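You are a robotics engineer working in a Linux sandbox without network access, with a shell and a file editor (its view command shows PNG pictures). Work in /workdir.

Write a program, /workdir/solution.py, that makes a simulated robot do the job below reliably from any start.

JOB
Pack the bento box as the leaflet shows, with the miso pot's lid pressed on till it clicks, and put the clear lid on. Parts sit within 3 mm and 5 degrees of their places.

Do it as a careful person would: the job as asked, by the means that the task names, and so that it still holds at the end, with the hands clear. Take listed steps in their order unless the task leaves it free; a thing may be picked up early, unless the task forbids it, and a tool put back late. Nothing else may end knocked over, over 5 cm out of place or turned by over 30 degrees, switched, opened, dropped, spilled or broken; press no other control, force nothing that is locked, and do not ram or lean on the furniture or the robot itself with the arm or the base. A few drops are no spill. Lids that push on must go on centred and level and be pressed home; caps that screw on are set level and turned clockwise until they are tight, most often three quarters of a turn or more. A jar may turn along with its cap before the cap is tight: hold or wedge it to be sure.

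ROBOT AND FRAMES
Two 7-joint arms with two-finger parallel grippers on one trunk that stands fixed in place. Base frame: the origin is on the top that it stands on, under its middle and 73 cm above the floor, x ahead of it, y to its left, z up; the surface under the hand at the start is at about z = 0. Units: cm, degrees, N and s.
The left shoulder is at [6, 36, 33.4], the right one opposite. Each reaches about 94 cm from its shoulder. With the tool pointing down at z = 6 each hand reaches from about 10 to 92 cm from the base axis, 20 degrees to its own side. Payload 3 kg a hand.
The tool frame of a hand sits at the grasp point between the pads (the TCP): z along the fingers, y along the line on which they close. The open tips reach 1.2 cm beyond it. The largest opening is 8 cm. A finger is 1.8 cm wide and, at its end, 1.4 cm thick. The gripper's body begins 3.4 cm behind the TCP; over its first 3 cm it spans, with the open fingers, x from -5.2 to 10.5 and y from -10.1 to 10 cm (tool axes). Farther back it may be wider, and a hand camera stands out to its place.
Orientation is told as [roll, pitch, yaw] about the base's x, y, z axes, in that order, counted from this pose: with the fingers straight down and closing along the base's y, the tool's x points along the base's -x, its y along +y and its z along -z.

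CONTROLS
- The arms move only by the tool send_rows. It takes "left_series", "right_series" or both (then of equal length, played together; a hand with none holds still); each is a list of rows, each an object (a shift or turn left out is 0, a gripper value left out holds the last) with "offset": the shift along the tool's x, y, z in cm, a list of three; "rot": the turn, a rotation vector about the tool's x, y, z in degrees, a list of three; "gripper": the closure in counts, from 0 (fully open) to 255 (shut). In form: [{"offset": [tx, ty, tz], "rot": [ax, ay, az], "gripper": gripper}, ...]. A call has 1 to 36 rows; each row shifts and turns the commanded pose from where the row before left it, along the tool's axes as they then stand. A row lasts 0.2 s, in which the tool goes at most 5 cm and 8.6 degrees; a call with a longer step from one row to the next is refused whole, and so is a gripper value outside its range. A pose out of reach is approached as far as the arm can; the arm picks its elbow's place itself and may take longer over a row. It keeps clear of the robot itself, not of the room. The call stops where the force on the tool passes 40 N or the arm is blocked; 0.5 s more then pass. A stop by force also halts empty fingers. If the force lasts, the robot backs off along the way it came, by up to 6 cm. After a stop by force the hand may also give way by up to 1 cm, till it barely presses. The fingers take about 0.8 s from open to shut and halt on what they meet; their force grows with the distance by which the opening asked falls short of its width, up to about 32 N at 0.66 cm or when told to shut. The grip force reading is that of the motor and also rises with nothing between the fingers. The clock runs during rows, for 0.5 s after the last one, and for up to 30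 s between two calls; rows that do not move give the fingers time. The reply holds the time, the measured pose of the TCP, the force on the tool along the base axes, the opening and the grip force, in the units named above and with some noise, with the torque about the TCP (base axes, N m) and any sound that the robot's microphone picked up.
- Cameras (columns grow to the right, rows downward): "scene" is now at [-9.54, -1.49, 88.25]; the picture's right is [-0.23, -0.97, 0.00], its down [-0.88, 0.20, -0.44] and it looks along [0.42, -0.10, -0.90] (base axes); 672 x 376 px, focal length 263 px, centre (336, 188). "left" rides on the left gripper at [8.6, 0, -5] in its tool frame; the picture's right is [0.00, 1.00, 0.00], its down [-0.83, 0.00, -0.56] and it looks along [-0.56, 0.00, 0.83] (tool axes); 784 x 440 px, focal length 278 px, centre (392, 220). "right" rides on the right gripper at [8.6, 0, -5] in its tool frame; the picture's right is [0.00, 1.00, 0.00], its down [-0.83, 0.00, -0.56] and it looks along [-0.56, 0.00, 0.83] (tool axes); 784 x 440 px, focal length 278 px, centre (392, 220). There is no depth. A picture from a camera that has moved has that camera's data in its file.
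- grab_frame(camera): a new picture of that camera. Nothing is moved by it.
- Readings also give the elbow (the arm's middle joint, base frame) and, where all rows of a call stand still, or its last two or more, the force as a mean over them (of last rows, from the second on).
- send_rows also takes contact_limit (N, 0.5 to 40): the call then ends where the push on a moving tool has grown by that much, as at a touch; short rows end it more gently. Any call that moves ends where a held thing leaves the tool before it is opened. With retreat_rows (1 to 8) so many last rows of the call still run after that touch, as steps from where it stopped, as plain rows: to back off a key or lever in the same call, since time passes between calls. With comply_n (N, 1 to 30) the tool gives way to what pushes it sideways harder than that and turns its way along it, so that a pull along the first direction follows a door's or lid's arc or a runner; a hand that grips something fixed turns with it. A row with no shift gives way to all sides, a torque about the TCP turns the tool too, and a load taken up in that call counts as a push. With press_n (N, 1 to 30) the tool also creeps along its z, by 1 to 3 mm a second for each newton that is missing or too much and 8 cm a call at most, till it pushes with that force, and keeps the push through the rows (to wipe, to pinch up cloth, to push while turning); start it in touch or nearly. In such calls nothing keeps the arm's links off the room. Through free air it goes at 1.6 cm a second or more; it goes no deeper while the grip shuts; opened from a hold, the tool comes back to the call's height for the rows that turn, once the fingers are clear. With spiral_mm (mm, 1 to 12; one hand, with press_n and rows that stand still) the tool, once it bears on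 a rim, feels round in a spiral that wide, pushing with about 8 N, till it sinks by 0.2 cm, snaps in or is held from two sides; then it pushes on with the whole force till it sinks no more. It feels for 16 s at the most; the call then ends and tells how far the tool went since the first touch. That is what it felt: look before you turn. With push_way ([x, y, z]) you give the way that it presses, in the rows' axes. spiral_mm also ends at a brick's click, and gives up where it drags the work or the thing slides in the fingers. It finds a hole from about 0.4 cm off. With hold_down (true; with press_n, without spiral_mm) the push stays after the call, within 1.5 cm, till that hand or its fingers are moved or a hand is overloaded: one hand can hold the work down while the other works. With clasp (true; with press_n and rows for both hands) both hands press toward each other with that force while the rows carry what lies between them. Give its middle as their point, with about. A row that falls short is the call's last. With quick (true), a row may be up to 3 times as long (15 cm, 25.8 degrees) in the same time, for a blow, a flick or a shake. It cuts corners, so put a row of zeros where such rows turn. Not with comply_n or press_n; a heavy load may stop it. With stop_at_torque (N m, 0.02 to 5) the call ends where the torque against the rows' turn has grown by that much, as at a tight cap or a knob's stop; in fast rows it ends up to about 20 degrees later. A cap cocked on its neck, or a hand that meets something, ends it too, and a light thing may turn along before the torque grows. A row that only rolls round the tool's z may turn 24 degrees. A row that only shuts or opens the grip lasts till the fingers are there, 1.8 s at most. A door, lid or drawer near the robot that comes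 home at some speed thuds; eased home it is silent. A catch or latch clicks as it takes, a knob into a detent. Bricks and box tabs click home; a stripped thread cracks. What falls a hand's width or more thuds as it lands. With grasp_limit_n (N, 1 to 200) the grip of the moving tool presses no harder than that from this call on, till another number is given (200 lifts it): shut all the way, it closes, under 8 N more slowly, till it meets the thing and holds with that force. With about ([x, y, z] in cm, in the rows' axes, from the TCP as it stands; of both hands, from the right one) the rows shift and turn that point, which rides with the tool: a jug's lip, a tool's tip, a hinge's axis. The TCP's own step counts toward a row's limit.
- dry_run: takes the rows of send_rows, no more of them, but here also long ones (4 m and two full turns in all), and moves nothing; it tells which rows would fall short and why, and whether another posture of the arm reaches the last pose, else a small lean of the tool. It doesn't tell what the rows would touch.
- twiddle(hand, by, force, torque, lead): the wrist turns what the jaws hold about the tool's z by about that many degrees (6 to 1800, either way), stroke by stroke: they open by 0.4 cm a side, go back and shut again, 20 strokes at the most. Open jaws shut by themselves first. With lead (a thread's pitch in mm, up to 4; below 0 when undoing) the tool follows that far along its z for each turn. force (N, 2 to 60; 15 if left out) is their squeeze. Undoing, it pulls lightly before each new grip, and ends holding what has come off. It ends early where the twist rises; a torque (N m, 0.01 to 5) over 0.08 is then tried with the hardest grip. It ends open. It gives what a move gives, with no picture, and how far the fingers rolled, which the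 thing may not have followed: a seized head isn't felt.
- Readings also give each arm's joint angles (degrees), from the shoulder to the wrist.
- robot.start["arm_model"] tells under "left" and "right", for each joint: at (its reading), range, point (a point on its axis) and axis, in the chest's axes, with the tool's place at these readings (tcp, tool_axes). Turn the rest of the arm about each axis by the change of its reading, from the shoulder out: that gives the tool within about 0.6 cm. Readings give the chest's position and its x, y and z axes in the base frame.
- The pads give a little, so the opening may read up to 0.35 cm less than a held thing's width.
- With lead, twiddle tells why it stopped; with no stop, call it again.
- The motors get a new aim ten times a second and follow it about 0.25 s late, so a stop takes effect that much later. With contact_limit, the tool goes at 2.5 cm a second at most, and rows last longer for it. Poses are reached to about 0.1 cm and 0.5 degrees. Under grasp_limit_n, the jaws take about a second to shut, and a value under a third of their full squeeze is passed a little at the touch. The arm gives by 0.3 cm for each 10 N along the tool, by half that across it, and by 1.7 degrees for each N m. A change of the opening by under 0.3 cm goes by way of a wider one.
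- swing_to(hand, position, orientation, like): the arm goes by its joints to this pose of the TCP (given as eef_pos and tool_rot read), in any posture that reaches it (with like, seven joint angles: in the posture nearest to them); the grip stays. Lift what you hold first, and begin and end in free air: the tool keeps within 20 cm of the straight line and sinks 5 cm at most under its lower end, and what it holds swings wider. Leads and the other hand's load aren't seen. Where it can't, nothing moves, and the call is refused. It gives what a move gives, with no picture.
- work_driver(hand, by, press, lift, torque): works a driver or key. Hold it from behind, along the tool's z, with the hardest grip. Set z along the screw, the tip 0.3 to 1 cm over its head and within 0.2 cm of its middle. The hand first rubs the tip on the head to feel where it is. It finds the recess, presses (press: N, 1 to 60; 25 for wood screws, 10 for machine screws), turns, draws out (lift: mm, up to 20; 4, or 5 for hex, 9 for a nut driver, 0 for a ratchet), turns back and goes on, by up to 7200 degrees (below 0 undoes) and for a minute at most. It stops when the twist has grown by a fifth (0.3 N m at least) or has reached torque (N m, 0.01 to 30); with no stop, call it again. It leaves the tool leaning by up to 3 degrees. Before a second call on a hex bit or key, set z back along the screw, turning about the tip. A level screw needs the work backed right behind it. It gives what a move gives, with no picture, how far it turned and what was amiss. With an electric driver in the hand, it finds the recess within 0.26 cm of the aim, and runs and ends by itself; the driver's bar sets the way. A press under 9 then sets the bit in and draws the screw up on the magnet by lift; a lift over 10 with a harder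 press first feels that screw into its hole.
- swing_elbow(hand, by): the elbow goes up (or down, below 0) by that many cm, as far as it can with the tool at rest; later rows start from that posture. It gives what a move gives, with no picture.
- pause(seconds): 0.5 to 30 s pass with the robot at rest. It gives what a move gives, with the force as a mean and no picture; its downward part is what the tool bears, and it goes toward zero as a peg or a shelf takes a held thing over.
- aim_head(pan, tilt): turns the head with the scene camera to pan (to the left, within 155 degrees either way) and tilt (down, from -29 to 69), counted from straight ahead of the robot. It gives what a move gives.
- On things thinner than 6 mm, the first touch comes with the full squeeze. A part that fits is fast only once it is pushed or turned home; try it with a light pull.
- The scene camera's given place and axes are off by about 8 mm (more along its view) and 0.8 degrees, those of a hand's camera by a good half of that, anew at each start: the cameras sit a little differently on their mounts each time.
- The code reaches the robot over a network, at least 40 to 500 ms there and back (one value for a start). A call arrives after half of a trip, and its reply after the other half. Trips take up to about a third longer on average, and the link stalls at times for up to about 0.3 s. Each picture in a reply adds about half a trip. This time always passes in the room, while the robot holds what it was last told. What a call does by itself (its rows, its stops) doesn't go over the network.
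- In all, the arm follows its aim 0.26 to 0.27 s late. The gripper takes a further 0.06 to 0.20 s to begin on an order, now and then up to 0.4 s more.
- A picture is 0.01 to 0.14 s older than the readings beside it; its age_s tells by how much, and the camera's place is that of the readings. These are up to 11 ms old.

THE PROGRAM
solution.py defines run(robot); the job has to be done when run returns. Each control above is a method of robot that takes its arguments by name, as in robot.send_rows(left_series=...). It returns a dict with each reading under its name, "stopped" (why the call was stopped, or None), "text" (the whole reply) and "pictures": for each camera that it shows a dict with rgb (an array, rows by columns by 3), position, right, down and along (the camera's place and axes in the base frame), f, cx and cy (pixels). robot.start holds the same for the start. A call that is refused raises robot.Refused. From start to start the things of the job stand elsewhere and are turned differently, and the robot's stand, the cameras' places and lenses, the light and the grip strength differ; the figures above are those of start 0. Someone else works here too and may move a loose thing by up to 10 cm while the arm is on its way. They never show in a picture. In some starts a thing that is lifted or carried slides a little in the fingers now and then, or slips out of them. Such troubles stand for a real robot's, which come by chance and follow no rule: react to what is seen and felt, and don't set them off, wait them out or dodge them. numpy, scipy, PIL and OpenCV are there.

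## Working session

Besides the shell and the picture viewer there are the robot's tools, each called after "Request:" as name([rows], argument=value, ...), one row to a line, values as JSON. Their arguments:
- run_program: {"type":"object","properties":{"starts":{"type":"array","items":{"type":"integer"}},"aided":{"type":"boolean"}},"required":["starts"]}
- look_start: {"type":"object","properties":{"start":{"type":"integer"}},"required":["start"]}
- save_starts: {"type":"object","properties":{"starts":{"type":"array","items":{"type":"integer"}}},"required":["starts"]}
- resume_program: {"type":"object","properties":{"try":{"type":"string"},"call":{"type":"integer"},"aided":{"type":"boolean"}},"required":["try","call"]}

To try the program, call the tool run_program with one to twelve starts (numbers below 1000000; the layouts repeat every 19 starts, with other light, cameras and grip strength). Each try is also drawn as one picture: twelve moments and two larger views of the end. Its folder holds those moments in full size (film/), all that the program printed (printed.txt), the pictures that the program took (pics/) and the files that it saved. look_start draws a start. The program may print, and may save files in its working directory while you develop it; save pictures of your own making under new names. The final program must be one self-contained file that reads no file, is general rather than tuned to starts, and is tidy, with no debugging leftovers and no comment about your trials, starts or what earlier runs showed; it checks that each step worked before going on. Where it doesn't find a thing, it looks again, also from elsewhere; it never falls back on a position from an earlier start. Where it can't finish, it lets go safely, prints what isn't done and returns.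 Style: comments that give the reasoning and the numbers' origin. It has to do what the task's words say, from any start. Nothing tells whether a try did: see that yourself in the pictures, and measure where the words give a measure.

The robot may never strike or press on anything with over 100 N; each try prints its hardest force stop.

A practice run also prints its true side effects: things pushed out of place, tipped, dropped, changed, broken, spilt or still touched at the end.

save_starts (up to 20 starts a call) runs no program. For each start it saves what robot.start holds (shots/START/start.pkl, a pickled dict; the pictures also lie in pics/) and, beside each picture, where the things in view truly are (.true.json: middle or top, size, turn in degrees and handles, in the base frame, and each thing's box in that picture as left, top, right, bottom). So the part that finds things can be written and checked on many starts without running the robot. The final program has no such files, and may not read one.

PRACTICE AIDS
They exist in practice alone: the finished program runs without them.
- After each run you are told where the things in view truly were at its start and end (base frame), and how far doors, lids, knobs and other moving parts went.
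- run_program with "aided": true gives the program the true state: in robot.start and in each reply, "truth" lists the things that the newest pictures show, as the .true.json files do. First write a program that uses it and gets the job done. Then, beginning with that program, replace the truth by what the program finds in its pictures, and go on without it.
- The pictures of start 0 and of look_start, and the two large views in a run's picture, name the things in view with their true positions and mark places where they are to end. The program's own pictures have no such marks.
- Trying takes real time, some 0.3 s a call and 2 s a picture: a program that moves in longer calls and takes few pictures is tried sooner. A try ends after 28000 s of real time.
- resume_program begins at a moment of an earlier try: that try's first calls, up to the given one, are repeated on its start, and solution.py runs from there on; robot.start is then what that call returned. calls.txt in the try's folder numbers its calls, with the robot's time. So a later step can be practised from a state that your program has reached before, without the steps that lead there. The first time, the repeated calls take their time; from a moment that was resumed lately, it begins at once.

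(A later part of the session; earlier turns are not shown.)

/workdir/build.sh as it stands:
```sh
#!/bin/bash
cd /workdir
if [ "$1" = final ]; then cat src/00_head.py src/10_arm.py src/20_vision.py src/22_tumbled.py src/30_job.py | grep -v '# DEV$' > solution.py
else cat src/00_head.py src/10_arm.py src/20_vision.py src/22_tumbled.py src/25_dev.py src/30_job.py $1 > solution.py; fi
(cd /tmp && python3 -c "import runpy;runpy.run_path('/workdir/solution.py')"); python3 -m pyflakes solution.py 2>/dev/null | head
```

```bash
cd /workdir; ls runs | tail -14; ls runs/053_start135 | head; cat runs/053_start135/printed.txt; wc -l runs/053_start135/calls.txt; ls runs/053_start135/pics | wc -l; cat src/25_dev.py; cat tools/exp_rec.py; cat /tmp/t2.py /tmp/t5.py
```

```text
052_start127
052_start131
052_start133
053_start134
053_start135
053_start136
053_start137
053_start139
053_start140
053_start141
053_start142
053_start143
053_start144
053_start145
calls.txt
film
film.png
pics
printed.txt
solution.py
Stopped: the long divider could not be packed.
Not done: long divider, short divider, rice roll, rice roll, rice roll, omelette slice, omelette slice, orange side cup, green side cup, meatball, cherry tomato, sushi roll, sushi roll, miso pot, pot lid, bento lid.
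603 runs/053_start135/calls.txt
356
import pickle,sys,traceback
np.set_printoptions(suppress=True,precision=2,linewidth=250)
TRACE=open('trace.txt','w',buffering=1)
NOTES=open('notes.txt','w',buffering=1)
def note(*a): print(*[('%.2f'%x if isinstance(x,float) else x) for x in a if x is not None],file=NOTES)
class Dev:
    def __init__(s): s.log=[];s.T=None;s.tag=None;s.calls=0;s.clock=0
    def wrap(s,robot):
        class R:
            Refused=robot.Refused;start=robot.start
            def __getattr__(_,n):
                def call(**k):
                    s.calls+=1;r=getattr(robot,n)(**k);s.clock=r.get('clock',s.clock)
                    try:
                        fr=[x.name for x in traceback.extract_stack()[-8:-1] if x.name not in('_send','move','<listcomp>','<genexpr>')][-3:];me=sys._getframe(1).f_locals.get('self');me=me if isinstance(me,Arm) else me.arm;sd=me.side
                        if n=='dry_run': print(s.calls,n,sd,'/'.join(fr),r['text'][:600].replace('\n',' | '),file=TRACE)
                        elif n!='grab_frame':
                            at=np.r_[r[sd+'_eef_pos'],r[sd+'_tool_rot'][::-1]];e=at-me.aim;e[3]=wrap(e[3])
                            print(s.calls,'t%.0f'%s.clock,n[:5],sd[0],'/'.join(fr),'n%d'%len(k.get(sd+'_series',[])),'at',at.round(1),'e',e,'o%.2f'%r[sd+'_opening'],'F',np.round(r[sd+'_wrist_force'],1),'J',np.round(r[sd+'_joint angles']).astype(int),s.extra(r,300),file=TRACE)
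                    except Exception as x: print(s.calls,n,'trace failed',repr(x),file=TRACE)
                    if n=='grab_frame':
                        s.T=r.get('truth');f=sys._getframe(1);P=f.f_locals['self'];a=P.arm
                        names=[x.name for x in traceback.extract_stack()[-6:-1] if x.name not in('look','look_from','look_down_on','<listcomp>','mark')]
                        s.log.append(dict(tag=s.tag or names[-1],side=a.side,truth=s.T or [],at=a.at,opening=a.opening,holding=a.holding,mount=P.mounts.get(a.side),box=P.box,call=s.calls,colour=P.colours.get(a.side),things=[(t.part.name,t.pose.copy()) for t in P.things]));s.tag=None
                        pickle.dump(s.log,open('log.pkl','wb'));note('   [pic %d call %d t %.0f %s]'%(len(s.log)-1,s.calls,s.clock,s.log[-1]['tag']))
                    elif 'heard' in r.get('text','') or (r.get('stopped') and 'as much as was asked' not in r.get('text','')): note('   <%d>'%s.calls,s.extra(r))
                    return r
                return call
        return R()
    def extra(s,a,n=110):
        t=a['text'] if isinstance(a,dict) else a.text
        return ' | '.join(l[:n].replace('; the commanded pose is now the measured one','') for l in t.split('\n') if not l.startswith(('left','right','chest','head','clock','truth','stops so far')))
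    def true(s,part,near):
        c=[t for t in s.T or [] if t['name']==part.name]
        if not c: return None,None
        t=min(c,key=lambda t:apart(t['centre'],near));return np.array([*t['centre'][:2],t['foot_top_z'][0],t['yaw']],float),t
    def error(s,part,pose):
        p,t=s.true(part,pose)
        if p is None: return None
        e=pose-p;e[3]=wrap(e[3],part.period) if part.period else 0
        return 'err %s'%e+(' tilt %d'%t['tilt'] if t['tilt']>1 else '')
    def slide(s,arm,part,held):
        p,t=s.true(part,arm.at)
        if p is None: return None
        e=relative(arm.at[:4],p)-held;e[3]=wrap(e[3],part.period) if part.period else 0
        return 'slide %s tilt %d'%(e,t['tilt'])
    def result(s,part,pose,place,box):
        p,t=s.true(part,pose);b,_=s.true(BOX,pose)
        if p is None or b is None: return None
        b[3]=-90+wrap(b[3]+90,180);b[3]=np.clip(box[3],b[3]-.5,b[3]+.5);e=relative(b,p)-place;e[3]=wrap(e[3],part.period) if part.period else 0
        return '%s tilt %d top %.1f'%(e,t['tilt'],t['foot_top_z'][1])
    def lying(s,part,near):
        c=[t for t in s.T or [] if t['name']==part.name]
        if not c: return None
        t=min(c,key=lambda t:apart(t['centre'],near));return 'true %s yaw %d tilt %d'%(t['centre'],t['yaw'],t['tilt'])
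    def mark(s,P,tag): s.tag=tag;P.look()
DEV=Dev()




ODDS = dict(small=0.22, divider=0.25, lid=0.25)
LEANING = 0.25
class Dropper(Packer):
    def carry(self, part, held, place, put):
        arm, rng = self.arm, self.rng
        odds = ODDS['divider' if part in DIVIDERS else 'lid' if part is CLEAR_LID else 'small']
        key = (part, tuple(np.round(place[:2] / 2)))
        first = key not in self.done
        self.done.add(key)
        if not first or rng.random() > odds: return super().carry(part, held, place, put)
        height = RIM + (4.0 if part is CLEAR_LID else 1.3) - held[2]
        self.lift(height)
        tool = tool_to_put(compose(self.box, place), held, put)
        rows = arm._rows(arm.route(arm.aim, raised(tool, height), height), 1.5, 6.5)
        k = int(len(rows) * rng.uniform(0.05, 1)) + 1
        poses = [p.copy() for _, p in rows[:k + 3]]
        if not part.large and rng.random() < LEANING:
            lean = np.array([0, 0, 0, 0, rng.uniform(-30, 45), rng.uniform(-18, 18)])
            for i, p in enumerate(poses):
                p += lean * min(1, (i + 1) / k)
                p[2] += 1.5 * min(1, (i + 1) / k)
                p[:] = arm.eased(p)
        if k > 1: arm.move(*poses[:k - 1], step=1.6)
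        arm.holding = False
        note('   INJECT', part.name, arm.at)
        arm.move(*(poses[k - 1:] or [arm.aim]), step=1.6, opening=min(arm.opening + 1.0, 8))
        return None


def run(robot):
    seed = int(abs(sum(robot.start['right_wrist_force']) * 1000 + robot.start['left_eef_pos'][0] * 100 + robot.start['right_eef_pos'][1]*100))
    robot = DEV.wrap(robot)
    packer = Dropper(robot); packer.rng = np.random.default_rng(seed); packer.done = set()
    for stage in (packer.pack, packer.withdraw):
        try:
            stage()
        except Exception as trouble:
            note(traceback.format_exc())
            print('Stopped:', trouble)
import runpy,numpy as np,pickle,os,re,glob,time,sys
os.chdir('/tmp')
M=runpy.run_path('/workdir/solution.py');globals().update({k:v for k,v in M.items() if k[:2]!='__'})
class R: start=pickle.load(open(glob.glob('/workdir/shots/*/start.pkl')[0],'rb'))
PARTS={p.name:p for p,_ in LEAFLET}
def load(run,k):
    run='/workdir/runs/'+run
    L=pickle.load(open(run+'/log.pkl','rb'));l=L[k] if isinstance(k,int) else k(L)
    P=Packer(R);P.box=l['box'];P.things=[Thing(PARTS[n],p) for n,p in l['things']];P.arm=P.arms['right']
    first=[x for x in L if len(x['things'])==16][0]
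    for t in P.things:
        if t.part in DIVIDERS: t.home=[p for n,p in first['things'] if n==t.part.name][0]
        if not t.tumbled and covers(BOX,P.box,t.pose):
            for part,place in LEAFLET:
                if part is t.part and apart(compose(P.box,np.array(place,float)),t.pose)<.6: t.place=np.array(place,float)
    m=[x for x in open(run+'/notes.txt') if x.startswith('leaflet')][-1]
    for a in P.arms.values(): a.leaflet=np.array(re.search(r'\[(.*?)\]',m)[1].split(),float)
    return P
if __name__=='__main__':
    P=load('041_start32',lambda L:[x for x in L if len(x['things'])==16][0])
    t=[t for t in P.things if t.part is LONG_DIVIDER][0]
    t0=time.time();w=sorted(P.direct_ways(t,compose(P.box,np.array([0,0,.5,0]))),key=lambda w:P.effort(*w))
    print([(x[0].arm.side,x[0].tool,round(P.effort(*x))) for x in w[:3] if P.effort(*x)<1e9],time.time()-t0)
    for run,part in (('041_start34',TOMATO),('041_start35',MEATBALL),('041_start36',ORANGE_CUP)):
        P=load(run,-1);t=[t for t in P.things if t.part is part][0]
        print(run,relative(P.box,t.pose),[(o.part.name,relative(P.box,o.pose)[:2]) for o in P.neighbours(t)],[p.name for p,_ in P.pending()][:2])
        t0=time.time();w=sorted(P.drags(t),key=lambda w:P.effort(*w))
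        print(len(w),[(x[0].arm.side,x[0].tool,(x[1]-x[0].tool)[:2],round(P.effort(*x))) for x in w[:2] if P.effort(*x)<1e9],time.time()-t0)
        t0=time.time();print('grips',[len(list(P.any_grips(a,t) if t.tumbled else P.grips(a,t,(0,-10,-18,-25,-31,15,30,40),part.bite))) for a in P.arms.values()],time.time()-t0)
        for o in P.neighbours(t): print('  ',o.part.name,[(g.tool[2:],g.opening) for g in P.grips(P.arm,o,(0,),o.part.bite)][:2])
import sys,json;sys.argv=['x']
exec(open('/tmp/t2.py').read().split("if __name__")[0])
from PIL import Image
def view_at(run,k):
    run='/workdir/runs/'+run;L=pickle.load(open(run+'/log.pkl','rb'));l=L[k]
    fs=sorted((f for f in glob.glob(run+'/pics/*.png') if not os.path.basename(f).startswith('000')),key=lambda f:int(os.path.basename(f).split('_')[0]))
    f=fs[k];j=json.load(open(f[:-3]+'json'));j['rgb']=np.array(Image.open(f).convert('RGB'))
    v=View(j,l['at'][:3],l['mount'],l['opening']);v.balance(table_colour(v,l['colour']));return v,f
if __name__=='__main__':
  for k in (27,):
    P=load('051_start122',k);v,f=view_at('051_start122',k);print(f)
    t=min((t for t in P.things if t.part is RICE),key=lambda t:t.pose[1])
    P.look_from=lambda *a,**k:v
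    S=P.free_spots(t);print(len(S),np.array(S)[:,:3].tolist())
    W=P.fetching_ways(t);print(len(W),[(w[0].arm.side,round(P.effort(*w)) if P.effort(*w)<1e9 else None) for w in W])
    im=cv2.imread(f)
    for s in S: cv2.circle(im,tuple(v.project(s[:3]).astype(int)),3,(0,0,255),-1)
    cv2.imwrite('/workdir/view/m.png',im)
```

```bash
cd /workdir; cat src/22_tumbled.py
```

```text
# ------------------------------------------------------------------ seeing what has tumbled

def loft(rings, *paints):
    """A surface through rings of points, with the colour of each strip between two of them."""
    return np.array(rings, np.float32), paints * ((len(rings) - 1) // len(paints))


def lathed(profile, *paints):
    return loft([ring(width, width, z)[::3] for width, z in profile], *paints)


def frame_ring(a, b, z, counts):
    """Points spread along a rectangle, so many on each side and on each end."""
    corners = np.array([[a, b, 0], [-a, b, 0], [-a, -b, 0], [a, -b, 0], [a, b, 0]]) / 2 + [0, 0, z]
    return np.vstack([np.linspace(p, q, count, endpoint=False)
                      for p, q, count in zip(corners, corners[1:], counts * 2)])


def bar(length, width, low, high, paint):
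    """An upright plate, as sections along its length."""
    stops = np.linspace(-length / 2, length / 2, int(length / 1.7) + 1)
    sections = [(0, 0, stops[0]), *((width, high - low, x) for x in stops), (0, 0, stops[-1])]
    return loft([frame_ring(*section, (1, 4))[:, [2, 0, 1]] + [0, 0, (low + high) / 2] for section in sections], paint)


def globe(width, height, paint):
    angles = np.radians(np.arange(-90, 91, 30))
    return lathed(zip(width * np.cos(angles), height / 2 * (1 + np.sin(angles))), paint)


def can(bottom, top, height):
    return [(0, 0), (0.6 * bottom, 0), (bottom, 0), ((bottom + top) / 2, height / 2),
            (top, height), (0.6 * top, height), (0, height)]


# Each thing's whole surface, by which it is known however it lies.
SOLIDS = {
    BOX: [loft([frame_ring(24.4 - inset, 18.4 - inset, z, (16, 12)) for inset, z in (
        (0.5, 0), (0.3, 1.6), (0.1, 3.2), (0, RIM), (0.8, RIM), (0.8, 3.3), (0.8, 1.9), (0.8, FLOOR))], 'dark')],
    SHEET: [loft([[[x, LEAN * z, z] for x in np.linspace(-21, 21, 9)] for z in np.linspace(0, 26.2, 9)], 'print')],
    LONG_DIVIDER: [bar(23.4, 0.4, 0, 3.8, 'lacquer')],
    SHORT_DIVIDER: [bar(17.4, 0.4, 0, 3.8, 'lacquer')],
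    RICE: [loft([ring(width, width, y, width / 4)[1::3][::-1, [0, 2, 1]] + [0, 0, 1.5] for width, y in (
        (0, -2.45), (2.0, -2.4), (2.85, -2.0), (2.85, -1), (2.9, 0), (2.85, 1), (2.85, 2.0), (2.0, 2.4), (0, 2.45))],
        *['white'] * 3, 'black', 'black', *['white'] * 3)],
    OMELETTE: [loft([ring(3.15 * k, 4.75 * k, z, 1.17 * k)[1::3] for k, z in can(1, 1, 2.36)], 'egg')],
    GREEN_CUP: [lathed(can(3.9, 4.7, 2.05), 'green')],
    ORANGE_CUP: [lathed(can(3.9, 4.7, 2.05), 'orange')],
    MEATBALL: [globe(3.0, 2.9, 'meat')],
    TOMATO: [globe(2.8, 2.65, 'scarlet')],
    SUSHI: [lathed(can(2.95, 2.95, 2.56), 'filling', 'white', 'black', 'black', 'white', 'filling')],
    POT: [lathed([(0, 0), (2.7, 0), (2.75, 1.0), (2.75, 1.9), (2.35, 2.58), (2.0, 2.58), (0, 2.58)],
                 *['china'] * 5, 'brown')],
    POT_LID: [lathed(can(3.06, 3.06, 1.05), 'cobalt')],
    CLEAR_LID: [loft([frame_ring(25.4 - inset, 19.4 - inset, z, (8, 6))
                      for inset, z in ((0, 0), (0, 1.3), (0.8, 1.3), (0.8, 0), (0, 0))], 'dark'),
                bar(6.0, 1.2, 1.3, 3.3, 'dark')],
}
# These look the same upside down but for the marks on one face: whether that is the upper one.
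MARKED = {OMELETTE: True, SUSHI: True, POT_LID: False}
# The match above which a thing is taken to be there, if not 0.55: midway between true and false ones.
FAINT = {MEATBALL: 0.3, CLEAR_LID: 0.3, LONG_DIVIDER: 0.35, SHORT_DIVIDER: 0.35}
RANDOM = np.random.default_rng(0)


def contrast(a, b):
    """How plainly colours differ, from 0 to 1; a sixth in brightness is plain."""
    return np.minimum(np.linalg.norm(a - b, axis=-1) / (np.abs(a + b) + 0.1).sum(-1) / 0.05, 1)


class Clues:
    """What a picture has to tell about a part, once the known things are accounted for.

    Each of its maps has three layers: how much a pixel is of the part's colour, how much
    it counts (not at all where a known thing of that colour is), and the known things' distance.
    """

    def __init__(self, view, part, known):
        self.view, faces = view, []
        for thing in known:
            for rings, paints in SOLIDS[thing.part]:
                here = placed(thing.pose, rings)
                there = np.roll(here, -1, 1)
                quads = np.stack([here[:-1], there[:-1], there[1:], here[1:]], 2)
                distances = np.linalg.norm(quads - view.position, axis=3).max(2)
                faces += [(distances[k, n], paints[k], quads[k, n])
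                          for k, n in np.argwhere(((quads - view.position) @ view.axes[2]).min(2) > 1)]
        names = sorted({paint for _, paint, _ in faces})
        distance, painted = np.full_like(view.clear, 999), np.full_like(view.clear, -1)
        for far, paint, quad in sorted(faces, key=lambda face: -face[0]):
            corners = np.round(view.project(quad)).astype(np.int32)
            cv2.fillConvexPoly(distance, corners, far)
            cv2.fillConvexPoly(painted, corners, names.index(paint))
        explained = sum(view.paint(paint) * cv2.dilate(np.uint8(painted == k), np.ones((5, 5)))
                        for k, paint in enumerate(names)).clip(0, 1)
        shares = {paint: view.paint(paint) for _, paints in SOLIDS[part] for paint in paints}
        shares['any'] = np.max(list(shares.values()), axis=0)
        self.maps = {paint: np.dstack([share * (1 - explained) * view.clear, (1 - share * explained) * view.clear,
                                       distance]).astype(np.float32) for paint, share in shares.items()}
        # Nor does an edge tell anything where a known thing has one.
        self.maps['any'][cv2.morphologyEx(painted, cv2.MORPH_GRADIENT, np.ones((5, 5))) > 0, :2] = 0
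        steps = cv2.morphologyEx(view.rgb, cv2.MORPH_GRADIENT, np.ones((5, 5)))
        self.maps['edge'] = self.maps['any'].copy()
        self.maps['edge'][..., 0] *= contrast(view.rgb, view.rgb - steps)

    def read(self, paint, pixels, distances):
        """The first two layers at these pixels, or nothing where a known thing is nearer."""
        layers = self.view.sample_many(self.maps[paint], pixels.reshape(-1, 2)).reshape(*distances.shape, 3)
        return np.moveaxis(layers[..., :2], -1, 0) * (distances < layers[..., 2] + 0.3)

    def tally(self, points, paints, slack):
        """Counts (agreeing, visible, all) for each of many placings of a loft (placing, ring, point).

        They are given first for the faces' colours, then for a step in colour within `slack` cm of the outline.
        """
        view, counts = self.view, np.zeros((2, 3, len(points)))
        distances = np.linalg.norm(points - view.position, axis=3)
        here = view.project(points).astype(np.float32)
        there = np.roll(here, -1, 2)
        up, across = there[:, 1:] - here[:, :-1], here[:, 1:] - there[:, :-1]
        areas = np.maximum(across[..., 0] * up[..., 1] - across[..., 1] * up[..., 0], 0)
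        middles = (here[:, 1:] + here[:, :-1] + there[:, 1:] + there[:, :-1]) / 4
        for k, paint in enumerate(paints):
            agreeing, visible = self.read(paint, middles[:, k], (distances[:, k] + distances[:, k + 1]) / 2)
            counts[0] += (np.array([agreeing, visible, np.ones_like(visible)]) * areas[:, k]).sum(2)
        # The outline runs between the faces that are turned to the camera and the others.
        shown = (areas > 0).astype(np.int8)
        for start, end, side in ((here[:, 1:-1], there[:, 1:-1], shown[:, 1:] - shown[:, :-1]),
                                 (here[:, 1:], here[:, :-1], shown - np.roll(shown, 1, 2))):
            on = np.nonzero(side)
            middle, step, distance = (start[on] + end[on]) / 2, end[on] - start[on], distances[:, 1:][on]
            length = np.hypot(*step.T) + 1e-6
            inward = step[:, ::-1] * [1, -1] * (side[on] * np.maximum(slack * view.focal / distance, 1) / length)[:, None]
            inner, outer = (view.sample_many(view.rgb, middle + k * inward) for k in (1, -1))
            (own, visible), (beyond, _) = (self.read('any', middle + k * inward, distance) for k in (1, -1))
            agreeing = own * contrast(inner, outer) * (1 - 0.4 * beyond)
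            counts[1] += [np.bincount(on[0], weights * length, len(points)) for weights in (agreeing, visible, 1)]
        return counts


def surface(part, pose):
    return placed(pose, SOLIDS[part][0][0].reshape(-1, 3))


def about_middle(part, middle, turn):
    """The pose of a thing with its middle there and this attitude."""
    return np.append(middle - turn.apply([0, 0, part.size[2] / 2]), turn.as_euler('ZYX', degrees=True))


def rolled(part, pose, angle, axis='x'):
    return about_middle(part, middle_of(part, pose), attitude(pose) * Rotation.from_euler(axis, angle, degrees=True))


def guesses(clues, part, near, radius):
    """Attitudes and middles of a part, strewn over the pixels of its colours."""
    large, (length, _, height) = part.large, part.size
    spots = near[:2] + RANDOM.uniform(-1, 1, (400000, 2)) * (radius + length / 2)
    spots = np.c_[spots, RANDOM.uniform(0.2, 6.0 + 2 * large, len(spots))]
    seen = np.mean([clue.read('edge' if large else 'any', clue.view.project(spots), np.zeros(len(spots)))[0]
                    for clue in clues], axis=0) ** 4 + 1e-9
    spots = RANDOM.choice(spots, 24000 if large else 4000, p=seen / seen.sum())
    if not large:
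        return Rotation.random(len(spots), RANDOM), spots
    # A long thing lies nearly level (a divider on any of its sides), and the spot is anywhere on its edges.
    angles = np.c_[RANDOM.uniform(-180, 180, len(spots)), RANDOM.normal(0, 8, (len(spots), 2))]
    angles[:, 2] += 90 * (part in DIVIDERS) * RANDOM.integers(0, 2, len(spots))
    turns, points = Rotation.from_euler('ZYX', angles, degrees=True), surface(part, np.zeros(4))
    edges = points[(points[:, 2] < 0.1) | (points[:, 2] > points[:, 2].max() - 0.1)]
    middles = spots - turns.apply(RANDOM.choice(edges, len(spots)) - [0, 0, height / 2])
    within = (np.hypot(*(middles[:, :2] - near[:2]).T) < radius) & (middles[:, 2] > 0)
    return turns[within], middles[within]


def match(clues, part, turns, middles, slack):
    """How well each of many guesses agrees with the pictures: 1 at best.

    The outline counts the more, the nearer the guesses have come; for a divider, which is
    as red as the box's floor, it alone counts. In doubt, a thing lies low.
    """
    scores, turns = [], turns.as_matrix().transpose(0, 2, 1)
    for rings, paints in SOLIDS[part]:
        points = (rings.reshape(-1, 3) - [0, 0, part.size[2] / 2]) @ turns + middles[:, None]
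        counts = sum(clue.tally(points.reshape(-1, *rings.shape), paints, slack) for clue in clues)
        colour, edges = counts[:, 0] / np.maximum(counts[:, 1], 0.6 * counts[:, 2] + 1e-6)
        sunk = np.maximum(-0.15 - points[..., 2].min(1), 0)
        scores.append(edges + (0.2 + slack) * (colour - edges) * (part not in DIVIDERS) - 0.3 * sunk)
    return np.mean(scores, axis=0) - 0.03 * (middles[:, 2] - 2)


def climb(clues, part, turns, middles, free=1):
    """(match, pose) of the best guess, after all have climbed by ever smaller random steps.

    `free` scales the steps along and about the thing's own axes. The worse guesses are given up on the way.
    """
    size = np.array(part.size)
    scores = np.concatenate([match(clues, part, turns[k:k + 1000], middles[k:k + 1000], 0.4)
                             for k in range(0, len(middles), 1000)])
    # A turn moves the thing's far ends by as much as a shift does.
    scale = np.r_[1, 1, 1, 2 / np.hypot(size[[1, 2, 0]], size[[2, 0, 1]])] * free
    for step, keep in zip(np.geomspace(0.7, 0.04, 36), np.geomspace(200, 6, 36).astype(int)):
        parents = np.argsort(-scores)[:keep]
        keep, brood = len(parents), 700 // keep + 2
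        moves = RANDOM.normal(0, step * scale, (keep, brood, 6)) * (RANDOM.random((keep, brood, 6)) < 0.5)
        moves[:, 0] = 0
        moves, parents = moves.reshape(-1, 6), np.repeat(parents, brood)
        middles = middles[parents] + turns[parents].apply(moves[:, :3])
        turns = turns[parents] * Rotation.from_rotvec(moves[:, 3:])
        scores = match(clues, part, turns, middles, np.clip(step, 0.1, 0.4))
        fittest = scores.reshape(keep, brood).argmax(1) + brood * np.arange(keep)
        turns, middles, scores = turns[fittest], middles[fittest], scores[fittest]
    best = int(scores.argmax())
    return scores[best], about_middle(part, middles[best], turns[best])


def refine(clues, part, pose, free):
    return climb(clues, part, Rotation.concatenate([attitude(pose)] * 3), np.tile(middle_of(part, pose), (3, 1)), free)


def best_pose(clues, part, near, radius):
    """(match, pose) of the likeliest way in which a part lies within `radius` of a place.

    Of the poses that have the same outline, it is the most upright, unless a divider's slot tells.
    """
    score, pose = climb(clues, part, *guesses(clues, part, near, radius))
    if part in DIVIDERS:
        slotted = by_slot(clues, part, pose)
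        if slotted is not None:
            score, pose = refine(clues, part, slotted, [0, 1, 1, 1, 1, 1])
            slotted = by_slot(clues, part, pose)
        if slotted is not None:
            return score, slotted
        score *= 0.65
    if part in BALLS:
        return score, about_middle(part, middle_of(part, pose), attitude([0, 0, 0, -90]))
    angles = (0, 90, 180, 270) if part is RICE else (0, 180) if part in (*MARKED, *DIVIDERS) else (0,)
    return score, min((rolled(part, pose, angle, 'y') for angle in angles), key=tilt)


def by_slot(clues, part, pose):
    """A divider's pose set right by the slot in its middle. None if that does not show.

    The long divider has it in its upper half, the short one in its lower half.
    """
    shifts, plainness, facing = np.arange(-0.7, 0.7, 0.05 / part.size[0]) * part.size[0], 0, []
    for clue in clues:
        ray = attitude(pose).inv().apply(clue.view.position - pose[:3])
        grid = np.meshgrid([0.5, 0.8, 1.1, 1.4, 2.4, 2.7, 3.0, 3.3], shifts, indexing='ij')
        points = placed(pose, np.stack([grid[1], 0 * grid[0], grid[0]], -1))
        pixels = clue.view.project(points)
        visible = clue.read('lacquer', pixels, np.linalg.norm(points - clue.view.position, axis=2))[1]
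        colours = clue.view.sample(clue.view.rgb, pixels).reshape(2, 4, -1, 3).mean(1)
        steps = (np.linalg.norm(colours - np.roll(colours, k, 1), axis=2) for k in (11, -11))
        notch = np.minimum(*steps) / (colours.sum(2).mean() + 0.1) * visible.reshape(2, 4, -1).mean(1)
        facing.append(abs(ray[1]) / np.linalg.norm(ray))
        # Glare crosses both halves.
        plainness += (notch - notch[::-1]) * facing[-1]
    plainness = gaussian_filter1d(plainness, 3) / max(sum(facing), 0.8)
    note('   slot plainness', plainness.max(), np.array(facing))  # DEV
    # A slot comes to 0.07 or more, chance to 0.02.
    if plainness.max() < 0.04:
        return None
    upper, k = np.unravel_index(plainness.argmax(), plainness.shape)
    pose = np.append(placed(pose, [shifts[k], 0, 0]), pose[3:])
    return rolled(part, pose, 180 * (upper != (part is LONG_DIVIDER)))


def dark_lines(view, pose, x, y, height):
    """By how much fine lines dim each point of a grid on a thing's upper face."""
    face = placed(pose, np.stack([x, y, 0 * x + height], -1))
    light = np.log(view.sample(view.rgb, view.project(face)).sum(2) + 0.01)
    return cv2.morphologyEx(light, cv2.MORPH_BLACKHAT, cv2.getStructuringElement(cv2.MORPH_ELLIPSE, (7, 7)))


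def markings(view, part, pose):
    """By how much dark lines (grains of rice, an omelette's spiral, a lid's hollow) dim a tenth of the upper face."""
    x, y = np.mgrid[-1.4:1.41:0.04, -1.4:1.41:0.04]
    return np.percentile(dark_lines(view, pose, x, y, part.size[2])[disc(0.8 * (part is not OMELETTE), 1.2)(x, y)], 90)


def grains(view, pose):
    """The pattern of the grains on a rice roll's upper face."""
    return cv2.GaussianBlur(dark_lines(view, pose, *np.mgrid[-1.1:1.11:0.04, -2.25:2.26:0.04], 2.9), (0, 0), 1)


def resemblance(pattern, other):
    """How well the grains at both ends of two rice rolls correlate, either way round and shifted by up to 2 mm."""
    return max(np.mean([cv2.matchTemplate(turn[:, end], pattern[:, end][5:-5, 4:-4], cv2.TM_CCOEFF_NORMED).max()
                        for end in (slice(30), slice(-30, None))]) for turn in (other, other[::-1, ::-1].copy()))
```

```bash
cd /workdir; sed -n 25,140p runs/053_start135/calls.txt | cut -c1-220; ls runs/053_start135/pics | sed -n 1,80p | tr '\n' ' '
```

```text
25 53.1 s swing_to
26 53.2 s dry_run
27 57.0 s send_rows
28 57.0 s grab_frame
29 61.8 s send_rows
30 61.8 s grab_frame
31 63.5 s send_rows
32 65.1 s send_rows
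33 66.1 s send_rows
34 68.9 s send_rows
35 71.4 s send_rows
36 72.4 s send_rows
37 74.8 s send_rows
38 74.8 s grab_frame
39 77.5 s send_rows
40 77.5 s grab_frame
41 80.1 s send_rows
42 80.2 s grab_frame
43 82.6 s send_rows
44 82.7 s grab_frame
45 84.3 s swing_to
46 86.1 s send_rows
47 86.2 s grab_frame
48 93.0 s swing_to
49 95.4 s send_rows
50 95.4 s grab_frame
51 97.0 s swing_to
52 99.7 s send_rows
53 99.8 s grab_frame
54 102.3 s dry_run
55 105.5 s send_rows
56 105.6 s grab_frame
57 108.0 s send_rows
58 108.8 s send_rows
59 109.6 s send_rows
60 110.8 s send_rows
61 111.7 s send_rows
62 112.5 s send_rows
63 114.0 s send_rows
64 116.2 s send_rows
65 116.3 s grab_frame
66 118.3 s send_rows
67 118.3 s grab_frame
68 120.2 s send_rows
69 120.2 s grab_frame
70 122.8 s send_rows
71 122.9 s grab_frame
72 124.8 s send_rows
73 124.8 s grab_frame
74 127.6 s send_rows
75 127.7 s grab_frame
76 129.5 s swing_to
77 131.9 s send_rows
78 132.0 s grab_frame
79 138.4 s swing_to
80 140.6 s dry_run
81 142.4 s send_rows
82 144.5 s send_rows
83 145.3 s send_rows
84 146.1 s send_rows
85 149.2 s send_rows
86 154.8 s send_rows
87 156.2 s send_rows
88 158.8 s send_rows
89 158.8 s grab_frame
90 161.3 s send_rows
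91 161.3 s grab_frame
92 163.2 s send_rows
93 163.2 s grab_frame
94 165.7 s send_rows
95 165.8 s grab_frame
96 167.3 s swing_to
97 169.7 s send_rows
98 169.8 s grab_frame
99 176.6 s swing_to
100 178.8 s dry_run
101 180.6 s send_rows
102 182.8 s send_rows
103 183.6 s send_rows
104 184.3 s send_rows
105 186.7 s send_rows
106 192.3 s send_rows
107 193.7 s send_rows
108 196.1 s send_rows
109 196.2 s grab_frame
110 198.8 s send_rows
111 198.8 s grab_frame
112 200.7 s send_rows
113 200.8 s grab_frame
114 203.2 s send_rows
115 203.2 s grab_frame
116 204.8 s swing_to
117 207.2 s send_rows
118 207.3 s grab_frame
119 214.3 s swing_to
120 216.7 s dry_run
121 219.1 s send_rows
122 221.3 s send_rows
123 222.1 s send_rows
124 224.5 s send_rows
125 230.3 s send_rows
126 231.7 s send_rows
127 234.1 s send_rows
128 234.1 s grab_frame
129 236.6 s send_rows
130 236.6 s grab_frame
131 238.5 s send_rows
132 238.5 s grab_frame
133 241.0 s send_rows
134 241.0 s grab_frame
135 242.4 s swing_to
136 243.9 s send_rows
137 244.0 s grab_frame
138 253.5 s send_rows
139 253.5 s grab_frame
140 255.7 s dry_run
000_left.json 000_left.png 000_right.json 000_right.png 000_scene.json 000_scene.png 004_right.json 004_right.png 007_right.json 007_right.png 010_right.json 010_right.png 012_right.json 012_right.png 015_right.json 015_right.png 017_right.json 017_right.png 020_right.json 020_right.png 023_right.json 023_right.png 025_right.json 025_right.png 027_right.json 027_right.png 030_right.json 030_right.png 035_right.json 035_right.png 038_right.json 038_right.png 048_right.json 048_right.png 050_right.json 050_right.png 053_right.json 053_right.png 055_right.json 055_right.png 059_right.json 059_right.png 063_right.json 063_right.png 067_right.json 067_right.png 071_right.json 071_right.png 081_right.json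 081_right.png 084_right.json 084_right.png 086_right.json 086_right.png 088_right.json 088_right.png 091_right.json 091_right.png 093_right.json 093_right.png 097_right.json 097_right.png 111_right.json 111_right.png 113_right.json 113_right.png 115_right.json 115_right.png 117_right.json 117_right.png 121_right.json 121_right.png 134_right.json 134_right.png 137_right.json 137_right.png 139_right.json 139_right.png 141_right.json 141_right.png 
```

View /workdir/runs/053_start135/film.png

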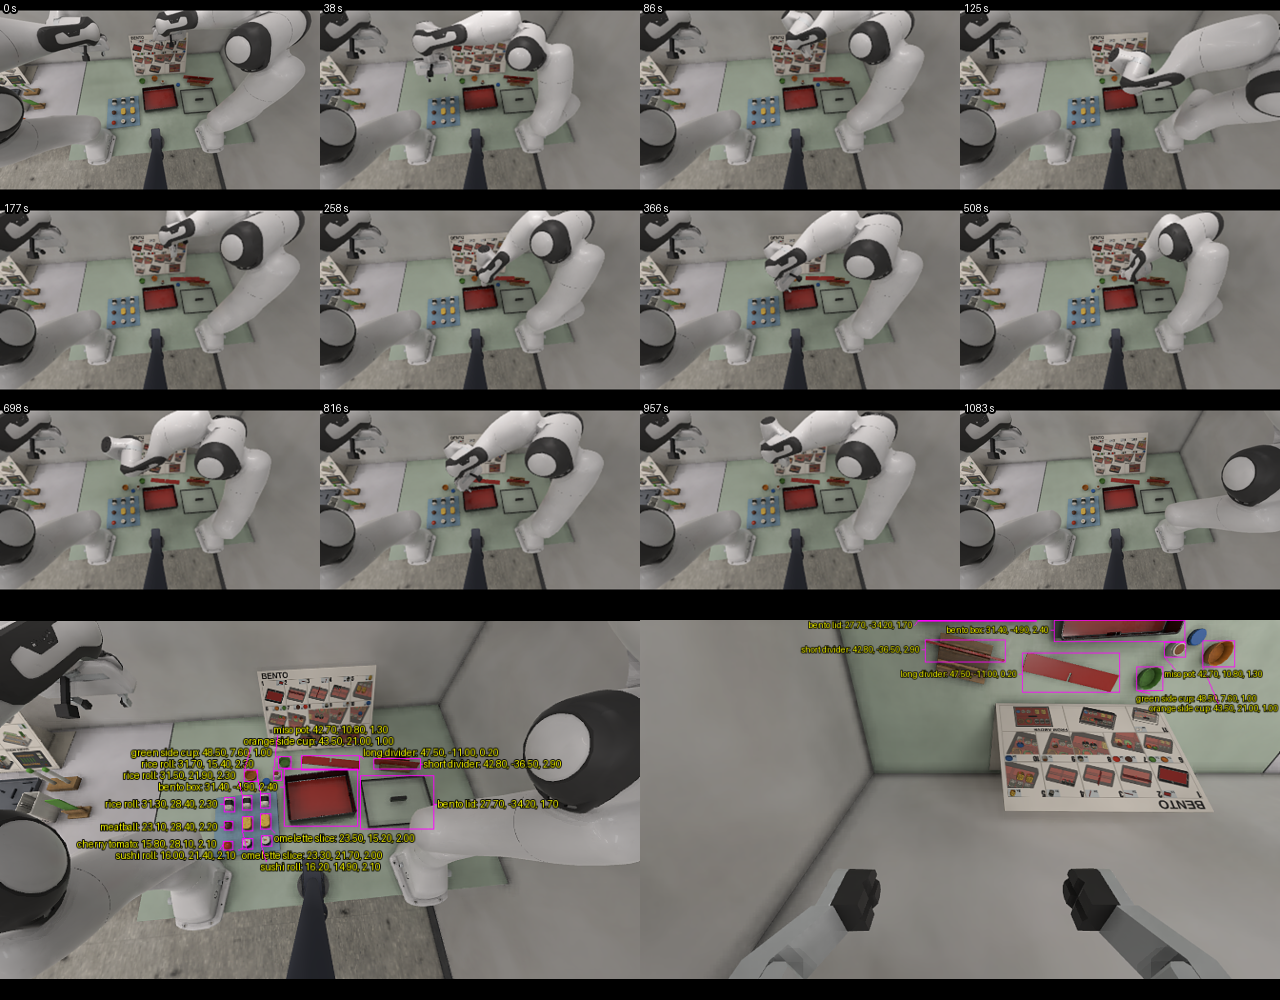

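```bash
cd /workdir; ./build.sh
```

```text
(no output)
```

Request:
run_program(starts=[135], aided=true)

```text
start 135: the program ran to its end; ended at 1718 s after 1150 calls; force stops 0; side effects: none; picture: runs/054_start135/film.png
truly, at the start (base frame, cm): bento box middle [31.4, -4.9, 2.4], turned -87.0 degrees; long divider middle [46.1, -37.3, 2.9], turned -102.0 degrees; short divider middle [42.6, -36.6, 2.9], turned -102.0 degrees; rice roll middle [31.3, 28.4, 2.3], turned -88.0 degrees; rice roll middle [31.5, 21.9, 2.3], turned -88.0 degrees; rice roll middle [31.7, 15.4, 2.3], turned -88.0 degrees; omelette slice middle [23.3, 21.7, 2.0], turned -88.0 degrees; omelette slice middle [23.5, 15.2, 2.0], turned -88.0 degrees; sushi roll middle [16.0, 21.4, 2.1], turned -88.0 degrees; sushi roll middle [16.2, 14.9, 2.1], turned -88.0 degrees; cherry tomato middle [15.8, 28.1, 2.1], turned -88.0 degrees; meatball middle [23.1, 28.4, 2.2], turned -88.0 degrees; green side cup middle [48.5, 7.6, 1.0], turned -66.0 degrees; orange side cup middle [49.9, -2.5, 1.0], turned -88.0 degrees; miso pot middle [45.9, -8.7, 1.3], turned -104.0 degrees; bento lid middle [27.7, -34.2, 1.7], turned -90.0 degrees
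truly, at the end (base frame, cm): bento box middle [31.6, -5.7, 2.4], turned -87.0 degrees; long divider middle [31.6, -5.6, 2.4], turned 93.0 degrees; short divider middle [31.6, -5.7, 2.4], turned -177.0 degrees; rice roll middle [36.0, -3.1, 2.0], turned -87.0 degrees; rice roll middle [35.8, 0.5, 2.0], turned -86.0 degrees; rice roll middle [35.6, 4.2, 2.0], turned -87.0 degrees; omelette slice middle [26.9, -2.3, 1.7], turned -87.0 degrees; omelette slice middle [26.7, 2.3, 1.7], turned -87.0 degrees; sushi roll middle [27.5, -12.0, 1.8], turned -87.0 degrees; sushi roll middle [27.4, -8.3, 1.8], turned -85.0 degrees; cherry tomato middle [36.3, -8.7, 2.2], turned -129.0 degrees; meatball middle [36.6, -14.2, 2.2], turned -57.0 degrees; green side cup middle [36.2, -8.7, 1.5], turned -3.0 degrees; orange side cup middle [36.6, -14.1, 1.5], turned -36.0 degrees; miso pot middle [27.6, -15.5, 1.8], turned -100.0 degrees; bento lid middle [31.5, -5.7, 5.5], turned -87.0 degrees
```

```bash
cd /workdir; grep -v '^   \[pic' runs/054_start135/notes.txt | cut -c1-220 | sed -n 1,140p
```

```text
calibrated right [-0.49  0.26  0.33  0.12 -0.13  0.1 ] [ 31.37  -5.01   0.   -87.41] 0.72
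   box [0.03 0.05 0.   0.05] 0.88 err [ 0.   -0.06  0.   -0.36]
leaflet [ 54.2   -7.69   0.   -90.48] 0.99 1.0553818
found bento lid [ 27.7  -34.25   0.   -90.24] 0.88 err [ 0.   -0.05  0.   -0.24]
found pot lid [ 42.87 -20.91   0.   -90.  ] 0.9937642
found green side cup [ 48.51   7.53   0.   -90.  ] 0.9729389 err [ 0.01 -0.07  0.    0.  ]
found orange side cup [ 49.97  -2.55   0.   -90.  ] 0.9716043 err [ 0.07 -0.05  0.    0.  ]
found omelette slice [ 23.55  15.11   0.8  -88.23] 0.9829177 err [ 0.05 -0.09  0.   -0.23]
found omelette slice [ 23.36  21.6    0.8  -87.69] 0.9051812 err [ 0.06 -0.1   0.    0.31]
found sushi roll [ 16.09  21.41   0.8  -88.26] 1.00 err [ 0.09  0.01  0.   -0.26]
found sushi roll [ 16.28  14.93   0.8  -87.48] 0.96 err [0.08 0.03 0.   0.52]
found rice roll [ 31.69  15.36   0.8  -86.07] 1 err [-0.01 -0.04  0.    1.93]
found rice roll [ 31.54  21.91   0.8  -88.43] 1 err [ 0.04  0.01  0.   -0.43]
found rice roll [ 31.35  28.38   0.8  -88.75] 1 err [ 0.05 -0.02  0.   -0.75]
found miso pot [ 45.91  -8.74   0.   -90.  ] 1.00 err [ 0.01 -0.04  0.    0.  ]
found long divider [  46.09  -37.39    1.   -101.53] 0.86540174 err [-0.01 -0.09  0.    0.47]
found short divider [  42.54  -36.65    1.   -101.39] 0.8574083 err [-0.06 -0.05  0.    0.61]
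found cherry tomato [ 15.91  28.08   0.8  -90.  ] 0.94087714 err [ 0.11 -0.02  0.    0.  ]
found meatball [ 23.19  28.34   0.8  -90.  ] 0.99921167 err [ 0.09 -0.06  0.    0.  ]
BRING long divider [  46.09  -37.39    1.   -101.53] right [ 46.09 -37.39   4.3   78.47   0.     0.  ] 1.80 put [31.4  -4.96  3.8  92.64  0.    0.  ]
   ends long divider err [-0.02 -0.09  0.    0.52]
   ends short divider err [-0.02 -0.07  0.    0.47]
   hover [ 0.14  0.05  0.   -0.1 ] 0.88
   shut [ 0.01 -0.03  0.06 -0.32  0.3   0.  ] 0.36
   <35> stopped in row 13 (right hand): the held thing left the tool
   LOST [ 42.72 -20.98   9.58  84.6    0.4   -0.2 ] 0.00
   FIND long divider
   box [ 0.01 -0.03  0.    0.05] 0.97 err [ 0.01 -0.09  0.   -0.31]
   see pot lid [ 42.84 -20.81   0.   -90.  ] 0.25
   slot plainness 0.19 [0.94 0.68 0.88 0.93]
   slot plainness 0.19 [0.94 0.68 0.88 0.93]
   examine long divider 0.91 [ 44.46 -23.57   1.06] [-117.62   -3.02   77.87] tilt 78 true [44.4, -23.5, 1.2] yaw -118 tilt 80
   LIES [  46.1   -24.45    0.66 -117.62   -3.02   77.87] tilt 78
REVIEW
   box [-0.02 -0.    0.   -0.09] 0.94 err [-0.02 -0.09  0.   -0.39]
RIGHTING pot lid right [ 42.31 -20.59   1.15 150.     0.     0.  ] 4.70 put [ 40.3   14.12   1.2  107.61  -0.     0.  ] end tilt 0
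   shut [ 0.03  0.08  0.1   0.3  -0.2  -0.1 ] 3.01
   down [ 0.03 -0.05  0.05 -0.01  0.   -0.1 ]
   FIND pot lid
   box [ 0.02 -0.03  0.   -0.04] 0.91 err [ 0.   -0.13  0.   -0.44]
   examine pot lid 0.96 [40.52 13.49  0.62] [18.01  9.25 -4.38] tilt 10
   LIES [  40.53   13.46   -0.   -132.39] tilt 0
   FIND long divider
   box [ 0.01 -0.05  0.    0.01] 0.88 err [ 0.02 -0.17  0.   -0.43]
   slot plainness 0.16 [1.   0.87 0.86 0.89]
   slot plainness 0.16 [0.99 0.83 0.89 0.9 ]
   examine long divider 0.83 [ 44.81 -23.58   0.81] [ 59.09   3.2  -86.71] tilt 87 true [44.8, -23.5, 0.9] yaw -121 tilt 88
   LIES [ 46.43 -24.56   0.7   59.09   3.2  -86.71] tilt 87
   DRAG long divider [ 44.81 -23.58   0.81] [ 44.81 -23.58   2.37  92.57   0.     0.  ] [0.38 2.17] -85.96
 [ 0.32  2.14 -0.15 -0.37 -0.1   0.  ]
   FIND long divider
   box [-0.02  0.06  0.    0.03] 0.88 err [-0.   -0.12  0.   -0.39]
   slot plainness 0.20 [0.91 0.99 0.69 0.75]
   slot plainness 0.20 [0.95 0.98 0.72 0.78]
   examine long divider 0.84 [ 45.1  -21.6    0.71] [  59.89   -0.   -110.84] tilt 111 true [45.1, -21.6, 0.7] yaw -120 tilt 107
   LIES [  46.64  -22.49    1.39   59.89   -0.   -110.84] tilt 111
   DRAG long divider [ 45.1  -21.6    0.71] [ 45.1  -21.6    2.78  92.61   0.     0.  ] [0.38 2.17] -85.52
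 [ 0.35  2.24 -1.15  0.29  0.    0.1 ]
   FIND long divider
   box [-0.01  0.01  0.   -0.07] 0.86 err [-0.02 -0.11  0.   -0.47]
   slot plainness 0.18 [1.   0.87 0.87 0.9 ]
   slot plainness 0.19 [0.99 0.82 0.9  0.92]
   examine long divider 0.79 [ 45.39 -19.95   0.18] [ 59.53  -0.02 -86.36] tilt 86 true [45.3, -19.9, 0.2] yaw -121 tilt 90
   LIES [ 47.02 -20.91   0.06  59.53  -0.02 -86.36] tilt 86
RIGHTING miso pot right [45.91 -8.74  2.2  90.    0.    0.  ] 4.20 put [43.5  19.5   2.2  92.53 -0.    0.  ] end tilt 0
   see miso pot [ 45.91  -8.74   0.   -90.  ] 0.87 err [ 0.01 -0.04  0.    0.  ]
   shut [-0.04  0.03 -0.01  0.3  -0.2   0.  ] 2.69
   down [-0.03  0.04 -0.01  0.27 -0.1   0.4 ]
   FIND long divider
   box [0.01 0.01 0.   0.04] 0.87 err [-0.01 -0.09  0.   -0.43]
   slot plainness 0.20 [1.   0.88 0.87 0.89]
   slot plainness 0.20 [1.   0.84 0.9  0.91]
   examine long divider 0.79 [ 45.36 -19.94   0.18] [ 59.49  -0.11 -88.1 ] tilt 88 true [45.3, -19.9, 0.2] yaw -121 tilt 90
   LIES [ 47.   -20.9    0.11  59.49  -0.11 -88.1 ] tilt 88
   DRAG long divider [ 45.36 -19.94   0.18] [ 43.33 -23.38   1.64  92.57   0.     0.  ] [0.38 2.17] -80.43
 [ 0.42  2.16 -0.01 -0.07  0.1  -0.1 ]
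   FIND long divider
   box [-0.02 -0.01  0.    0.08] 0.99 err [-0.02 -0.1   0.   -0.34]
   slot plainness 0.18 [1.   0.84 0.89 0.92]
   slot plainness 0.18 [1.   0.84 0.89 0.92]
   examine long divider 0.77 [ 45.69 -17.82   0.18] [-120.44    0.02   87.3 ] tilt 87 true [45.7, -17.8, 0.2] yaw -120 tilt 90
   LIES [  47.32  -18.78    0.09 -120.44    0.02   87.3 ] tilt 87
RIGHTING orange side cup right [49.97 -2.55  2.75 15.    0.    0.  ] 6.15 put [40.5  24.    2.75 62.66 -0.    0.  ] end tilt 0
   see orange side cup [ 49.89  -2.53   0.   -90.  ] 0.95 err [-0.01 -0.03  0.    0.  ]
   shut [-0.02  0.05  0.03  0.   -0.1  -0.1 ] 4.62
   down [0.07 0.06 0.02 0.04 0.   0.  ]
   FIND long divider
   box [ 0.01  0.01  0.   -0.09] 0.85 err [-0.02 -0.09  0.   -0.43]
   slot plainness 0.17 [1.   0.88 0.87 0.95]
   slot plainness 0.17 [0.99 0.83 0.87 0.98]
   examine long divider 0.77 [ 45.69 -17.82   0.16] [ 59.44   0.1  -87.28] tilt 87 true [45.7, -17.8, 0.2] yaw -120 tilt 90
   LIES [ 47.32 -18.79   0.07  59.44   0.1  -87.28] tilt 87
   DRAG long divider [ 45.69 -17.82   0.16] [ 43.65 -21.27   1.66  92.57   0.     0.  ] [0.38 2.17] -30.97
 [ 0.34  2.21 -0.03  0.03 -0.3   0.2 ]
   FIND long divider
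   box [-0.04 -0.02  0.    0.16] 0.85 err [-0.06 -0.11  0.   -0.27]
   slot plainness 0.17 [1.   0.84 0.88 0.92]
   slot plainness 0.17 [1.   0.84 0.88 0.92]
   examine long divider 0.78 [ 46.01 -15.6    0.12] [-120.51   -0.1    88.5 ] tilt 88 true [46.0, -15.5, 0.2] yaw -120 tilt 90
   LIES [  47.65  -16.56    0.07 -120.51   -0.1    88.5 ] tilt 88
   DRAG long divider [ 46.01 -15.6    0.12] [ 43.98 -19.04   1.58  92.73   0.     0.  ] [0.21 1.18] 15.03
 [ 0.14  1.13  0.05 -0.03 -0.2   0.1 ]
   FIND long divider
   box [ 0.06  0.03  0.   -0.09] 0.89 err [-0.   -0.08  0.   -0.36]
   slot plainness 0.20 [1.   0.83 0.89 0.92]
   slot plainness 0.20 [1.   0.84 0.89 0.92]
   examine long divider 0.77 [ 46.11 -14.53   0.13] [-120.55   -0.08   88.27] tilt 88 true [46.1, -14.5, 0.2] yaw -120 tilt 90
   LIES [  47.74  -15.49    0.08 -120.55   -0.08   88.27] tilt 88
   DRAG long divider [ 46.11 -14.53   0.13] [ 44.07 -17.97   1.6   92.64   0.     0.  ] [ 0.21 -1.18] 1.38
 [ 0.34 -1.14  0.03 -0.04 -0.3   0.2 ]
   FIND long divider
   box [-0.02 -0.09  0.   -0.1 ] 0.88 err [-0.02 -0.17  0.   -0.46]
   slot plainness 0.19 [1.   0.87 0.89 0.9 ]
   slot plainness 0.19 [0.99 0.83 0.91 0.91]
   examine long divider 0.79 [ 46.36 -15.66   0.14] [ 59.5    0.   -87.49] tilt 87 true [46.3, -15.6, 0.2] yaw -121 tilt 90
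   LIES [ 48.   -16.63   0.05  59.5    0.   -87.49] tilt 87
   DRAG long divider [ 46.36 -15.66   0.14] [ 44.33 -19.11   1.62  92.54   0.     0.  ] [-0.21  1.18] 11.57
 [-0.35  1.2   0.01  0.36  0.    0.4 ]
   FIND long divider
   box [-0.01  0.07  0.    0.09] 0.84 err [-0.03 -0.1   0.   -0.37]
   slot plainness 0.20 [1.   0.83 0.9  0.92]
   slot plainness 0.20 [1.   0.84 0.89 0.92]
   examine long divider 0.78 [ 46.09 -14.63   0.15] [-120.65   -0.19   88.33] tilt 88 true [46.1, -14.6, 0.2] yaw -121 tilt 90
   LIES [  47.73  -15.6     0.09 -120.65   -0.19   88.33] tilt 88
   DRAG long divider [ 46.09 -14.63   0.15] [ 44.05 -18.07   1.62  92.63   0.     0.  ] [ 0.21 -1.18] 2.49
 [ 0.12 -1.08  0.   -0.03  0.   -0.1 ]
   FIND long divider
   box [ 0.03 -0.02  0.   -0.05] 0.90 err [-0.   -0.12  0.   -0.42]
   slot plainness 0.21 [0.99 0.83 0.91 0.91]
   slot plainness 0.21 [0.99 0.83 0.9  0.91]
   examine long divider 0.79 [ 46.19 -15.84   0.15] [-120.69   -0.1    87.82] tilt 88 true [46.2, -15.8, 0.2] yaw -121 tilt 90
   LIES [  47.82  -16.81    0.08 -120.69   -0.1    87.82] tilt 88
   DRAG long divider [ 46.19 -15.84   0.15] [ 44.15 -19.28   1.63  92.58   0.     0.  ] [-0.21 -1.18] 13.75
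 [-0.34 -1.23 -0.01 -0.18  0.    0.  ]
   FIND long divider
   box [-0.02  0.03  0.    0.12] 0.95 err [-0.02 -0.09  0.   -0.3 ]
   slot plainness 0.21 [0.99 0.83 0.9  0.91]
   slot plainness 0.22 [1.   0.83 0.9  0.91]
   examine long divider 0.79 [ 45.98 -16.99   0.14] [-120.67   -0.04   87.89] tilt 88 true [45.9, -16.9, 0.2] yaw -121 tilt 90
   LIES [  47.61  -17.96    0.07 -120.67   -0.04   87.89] tilt 88
```

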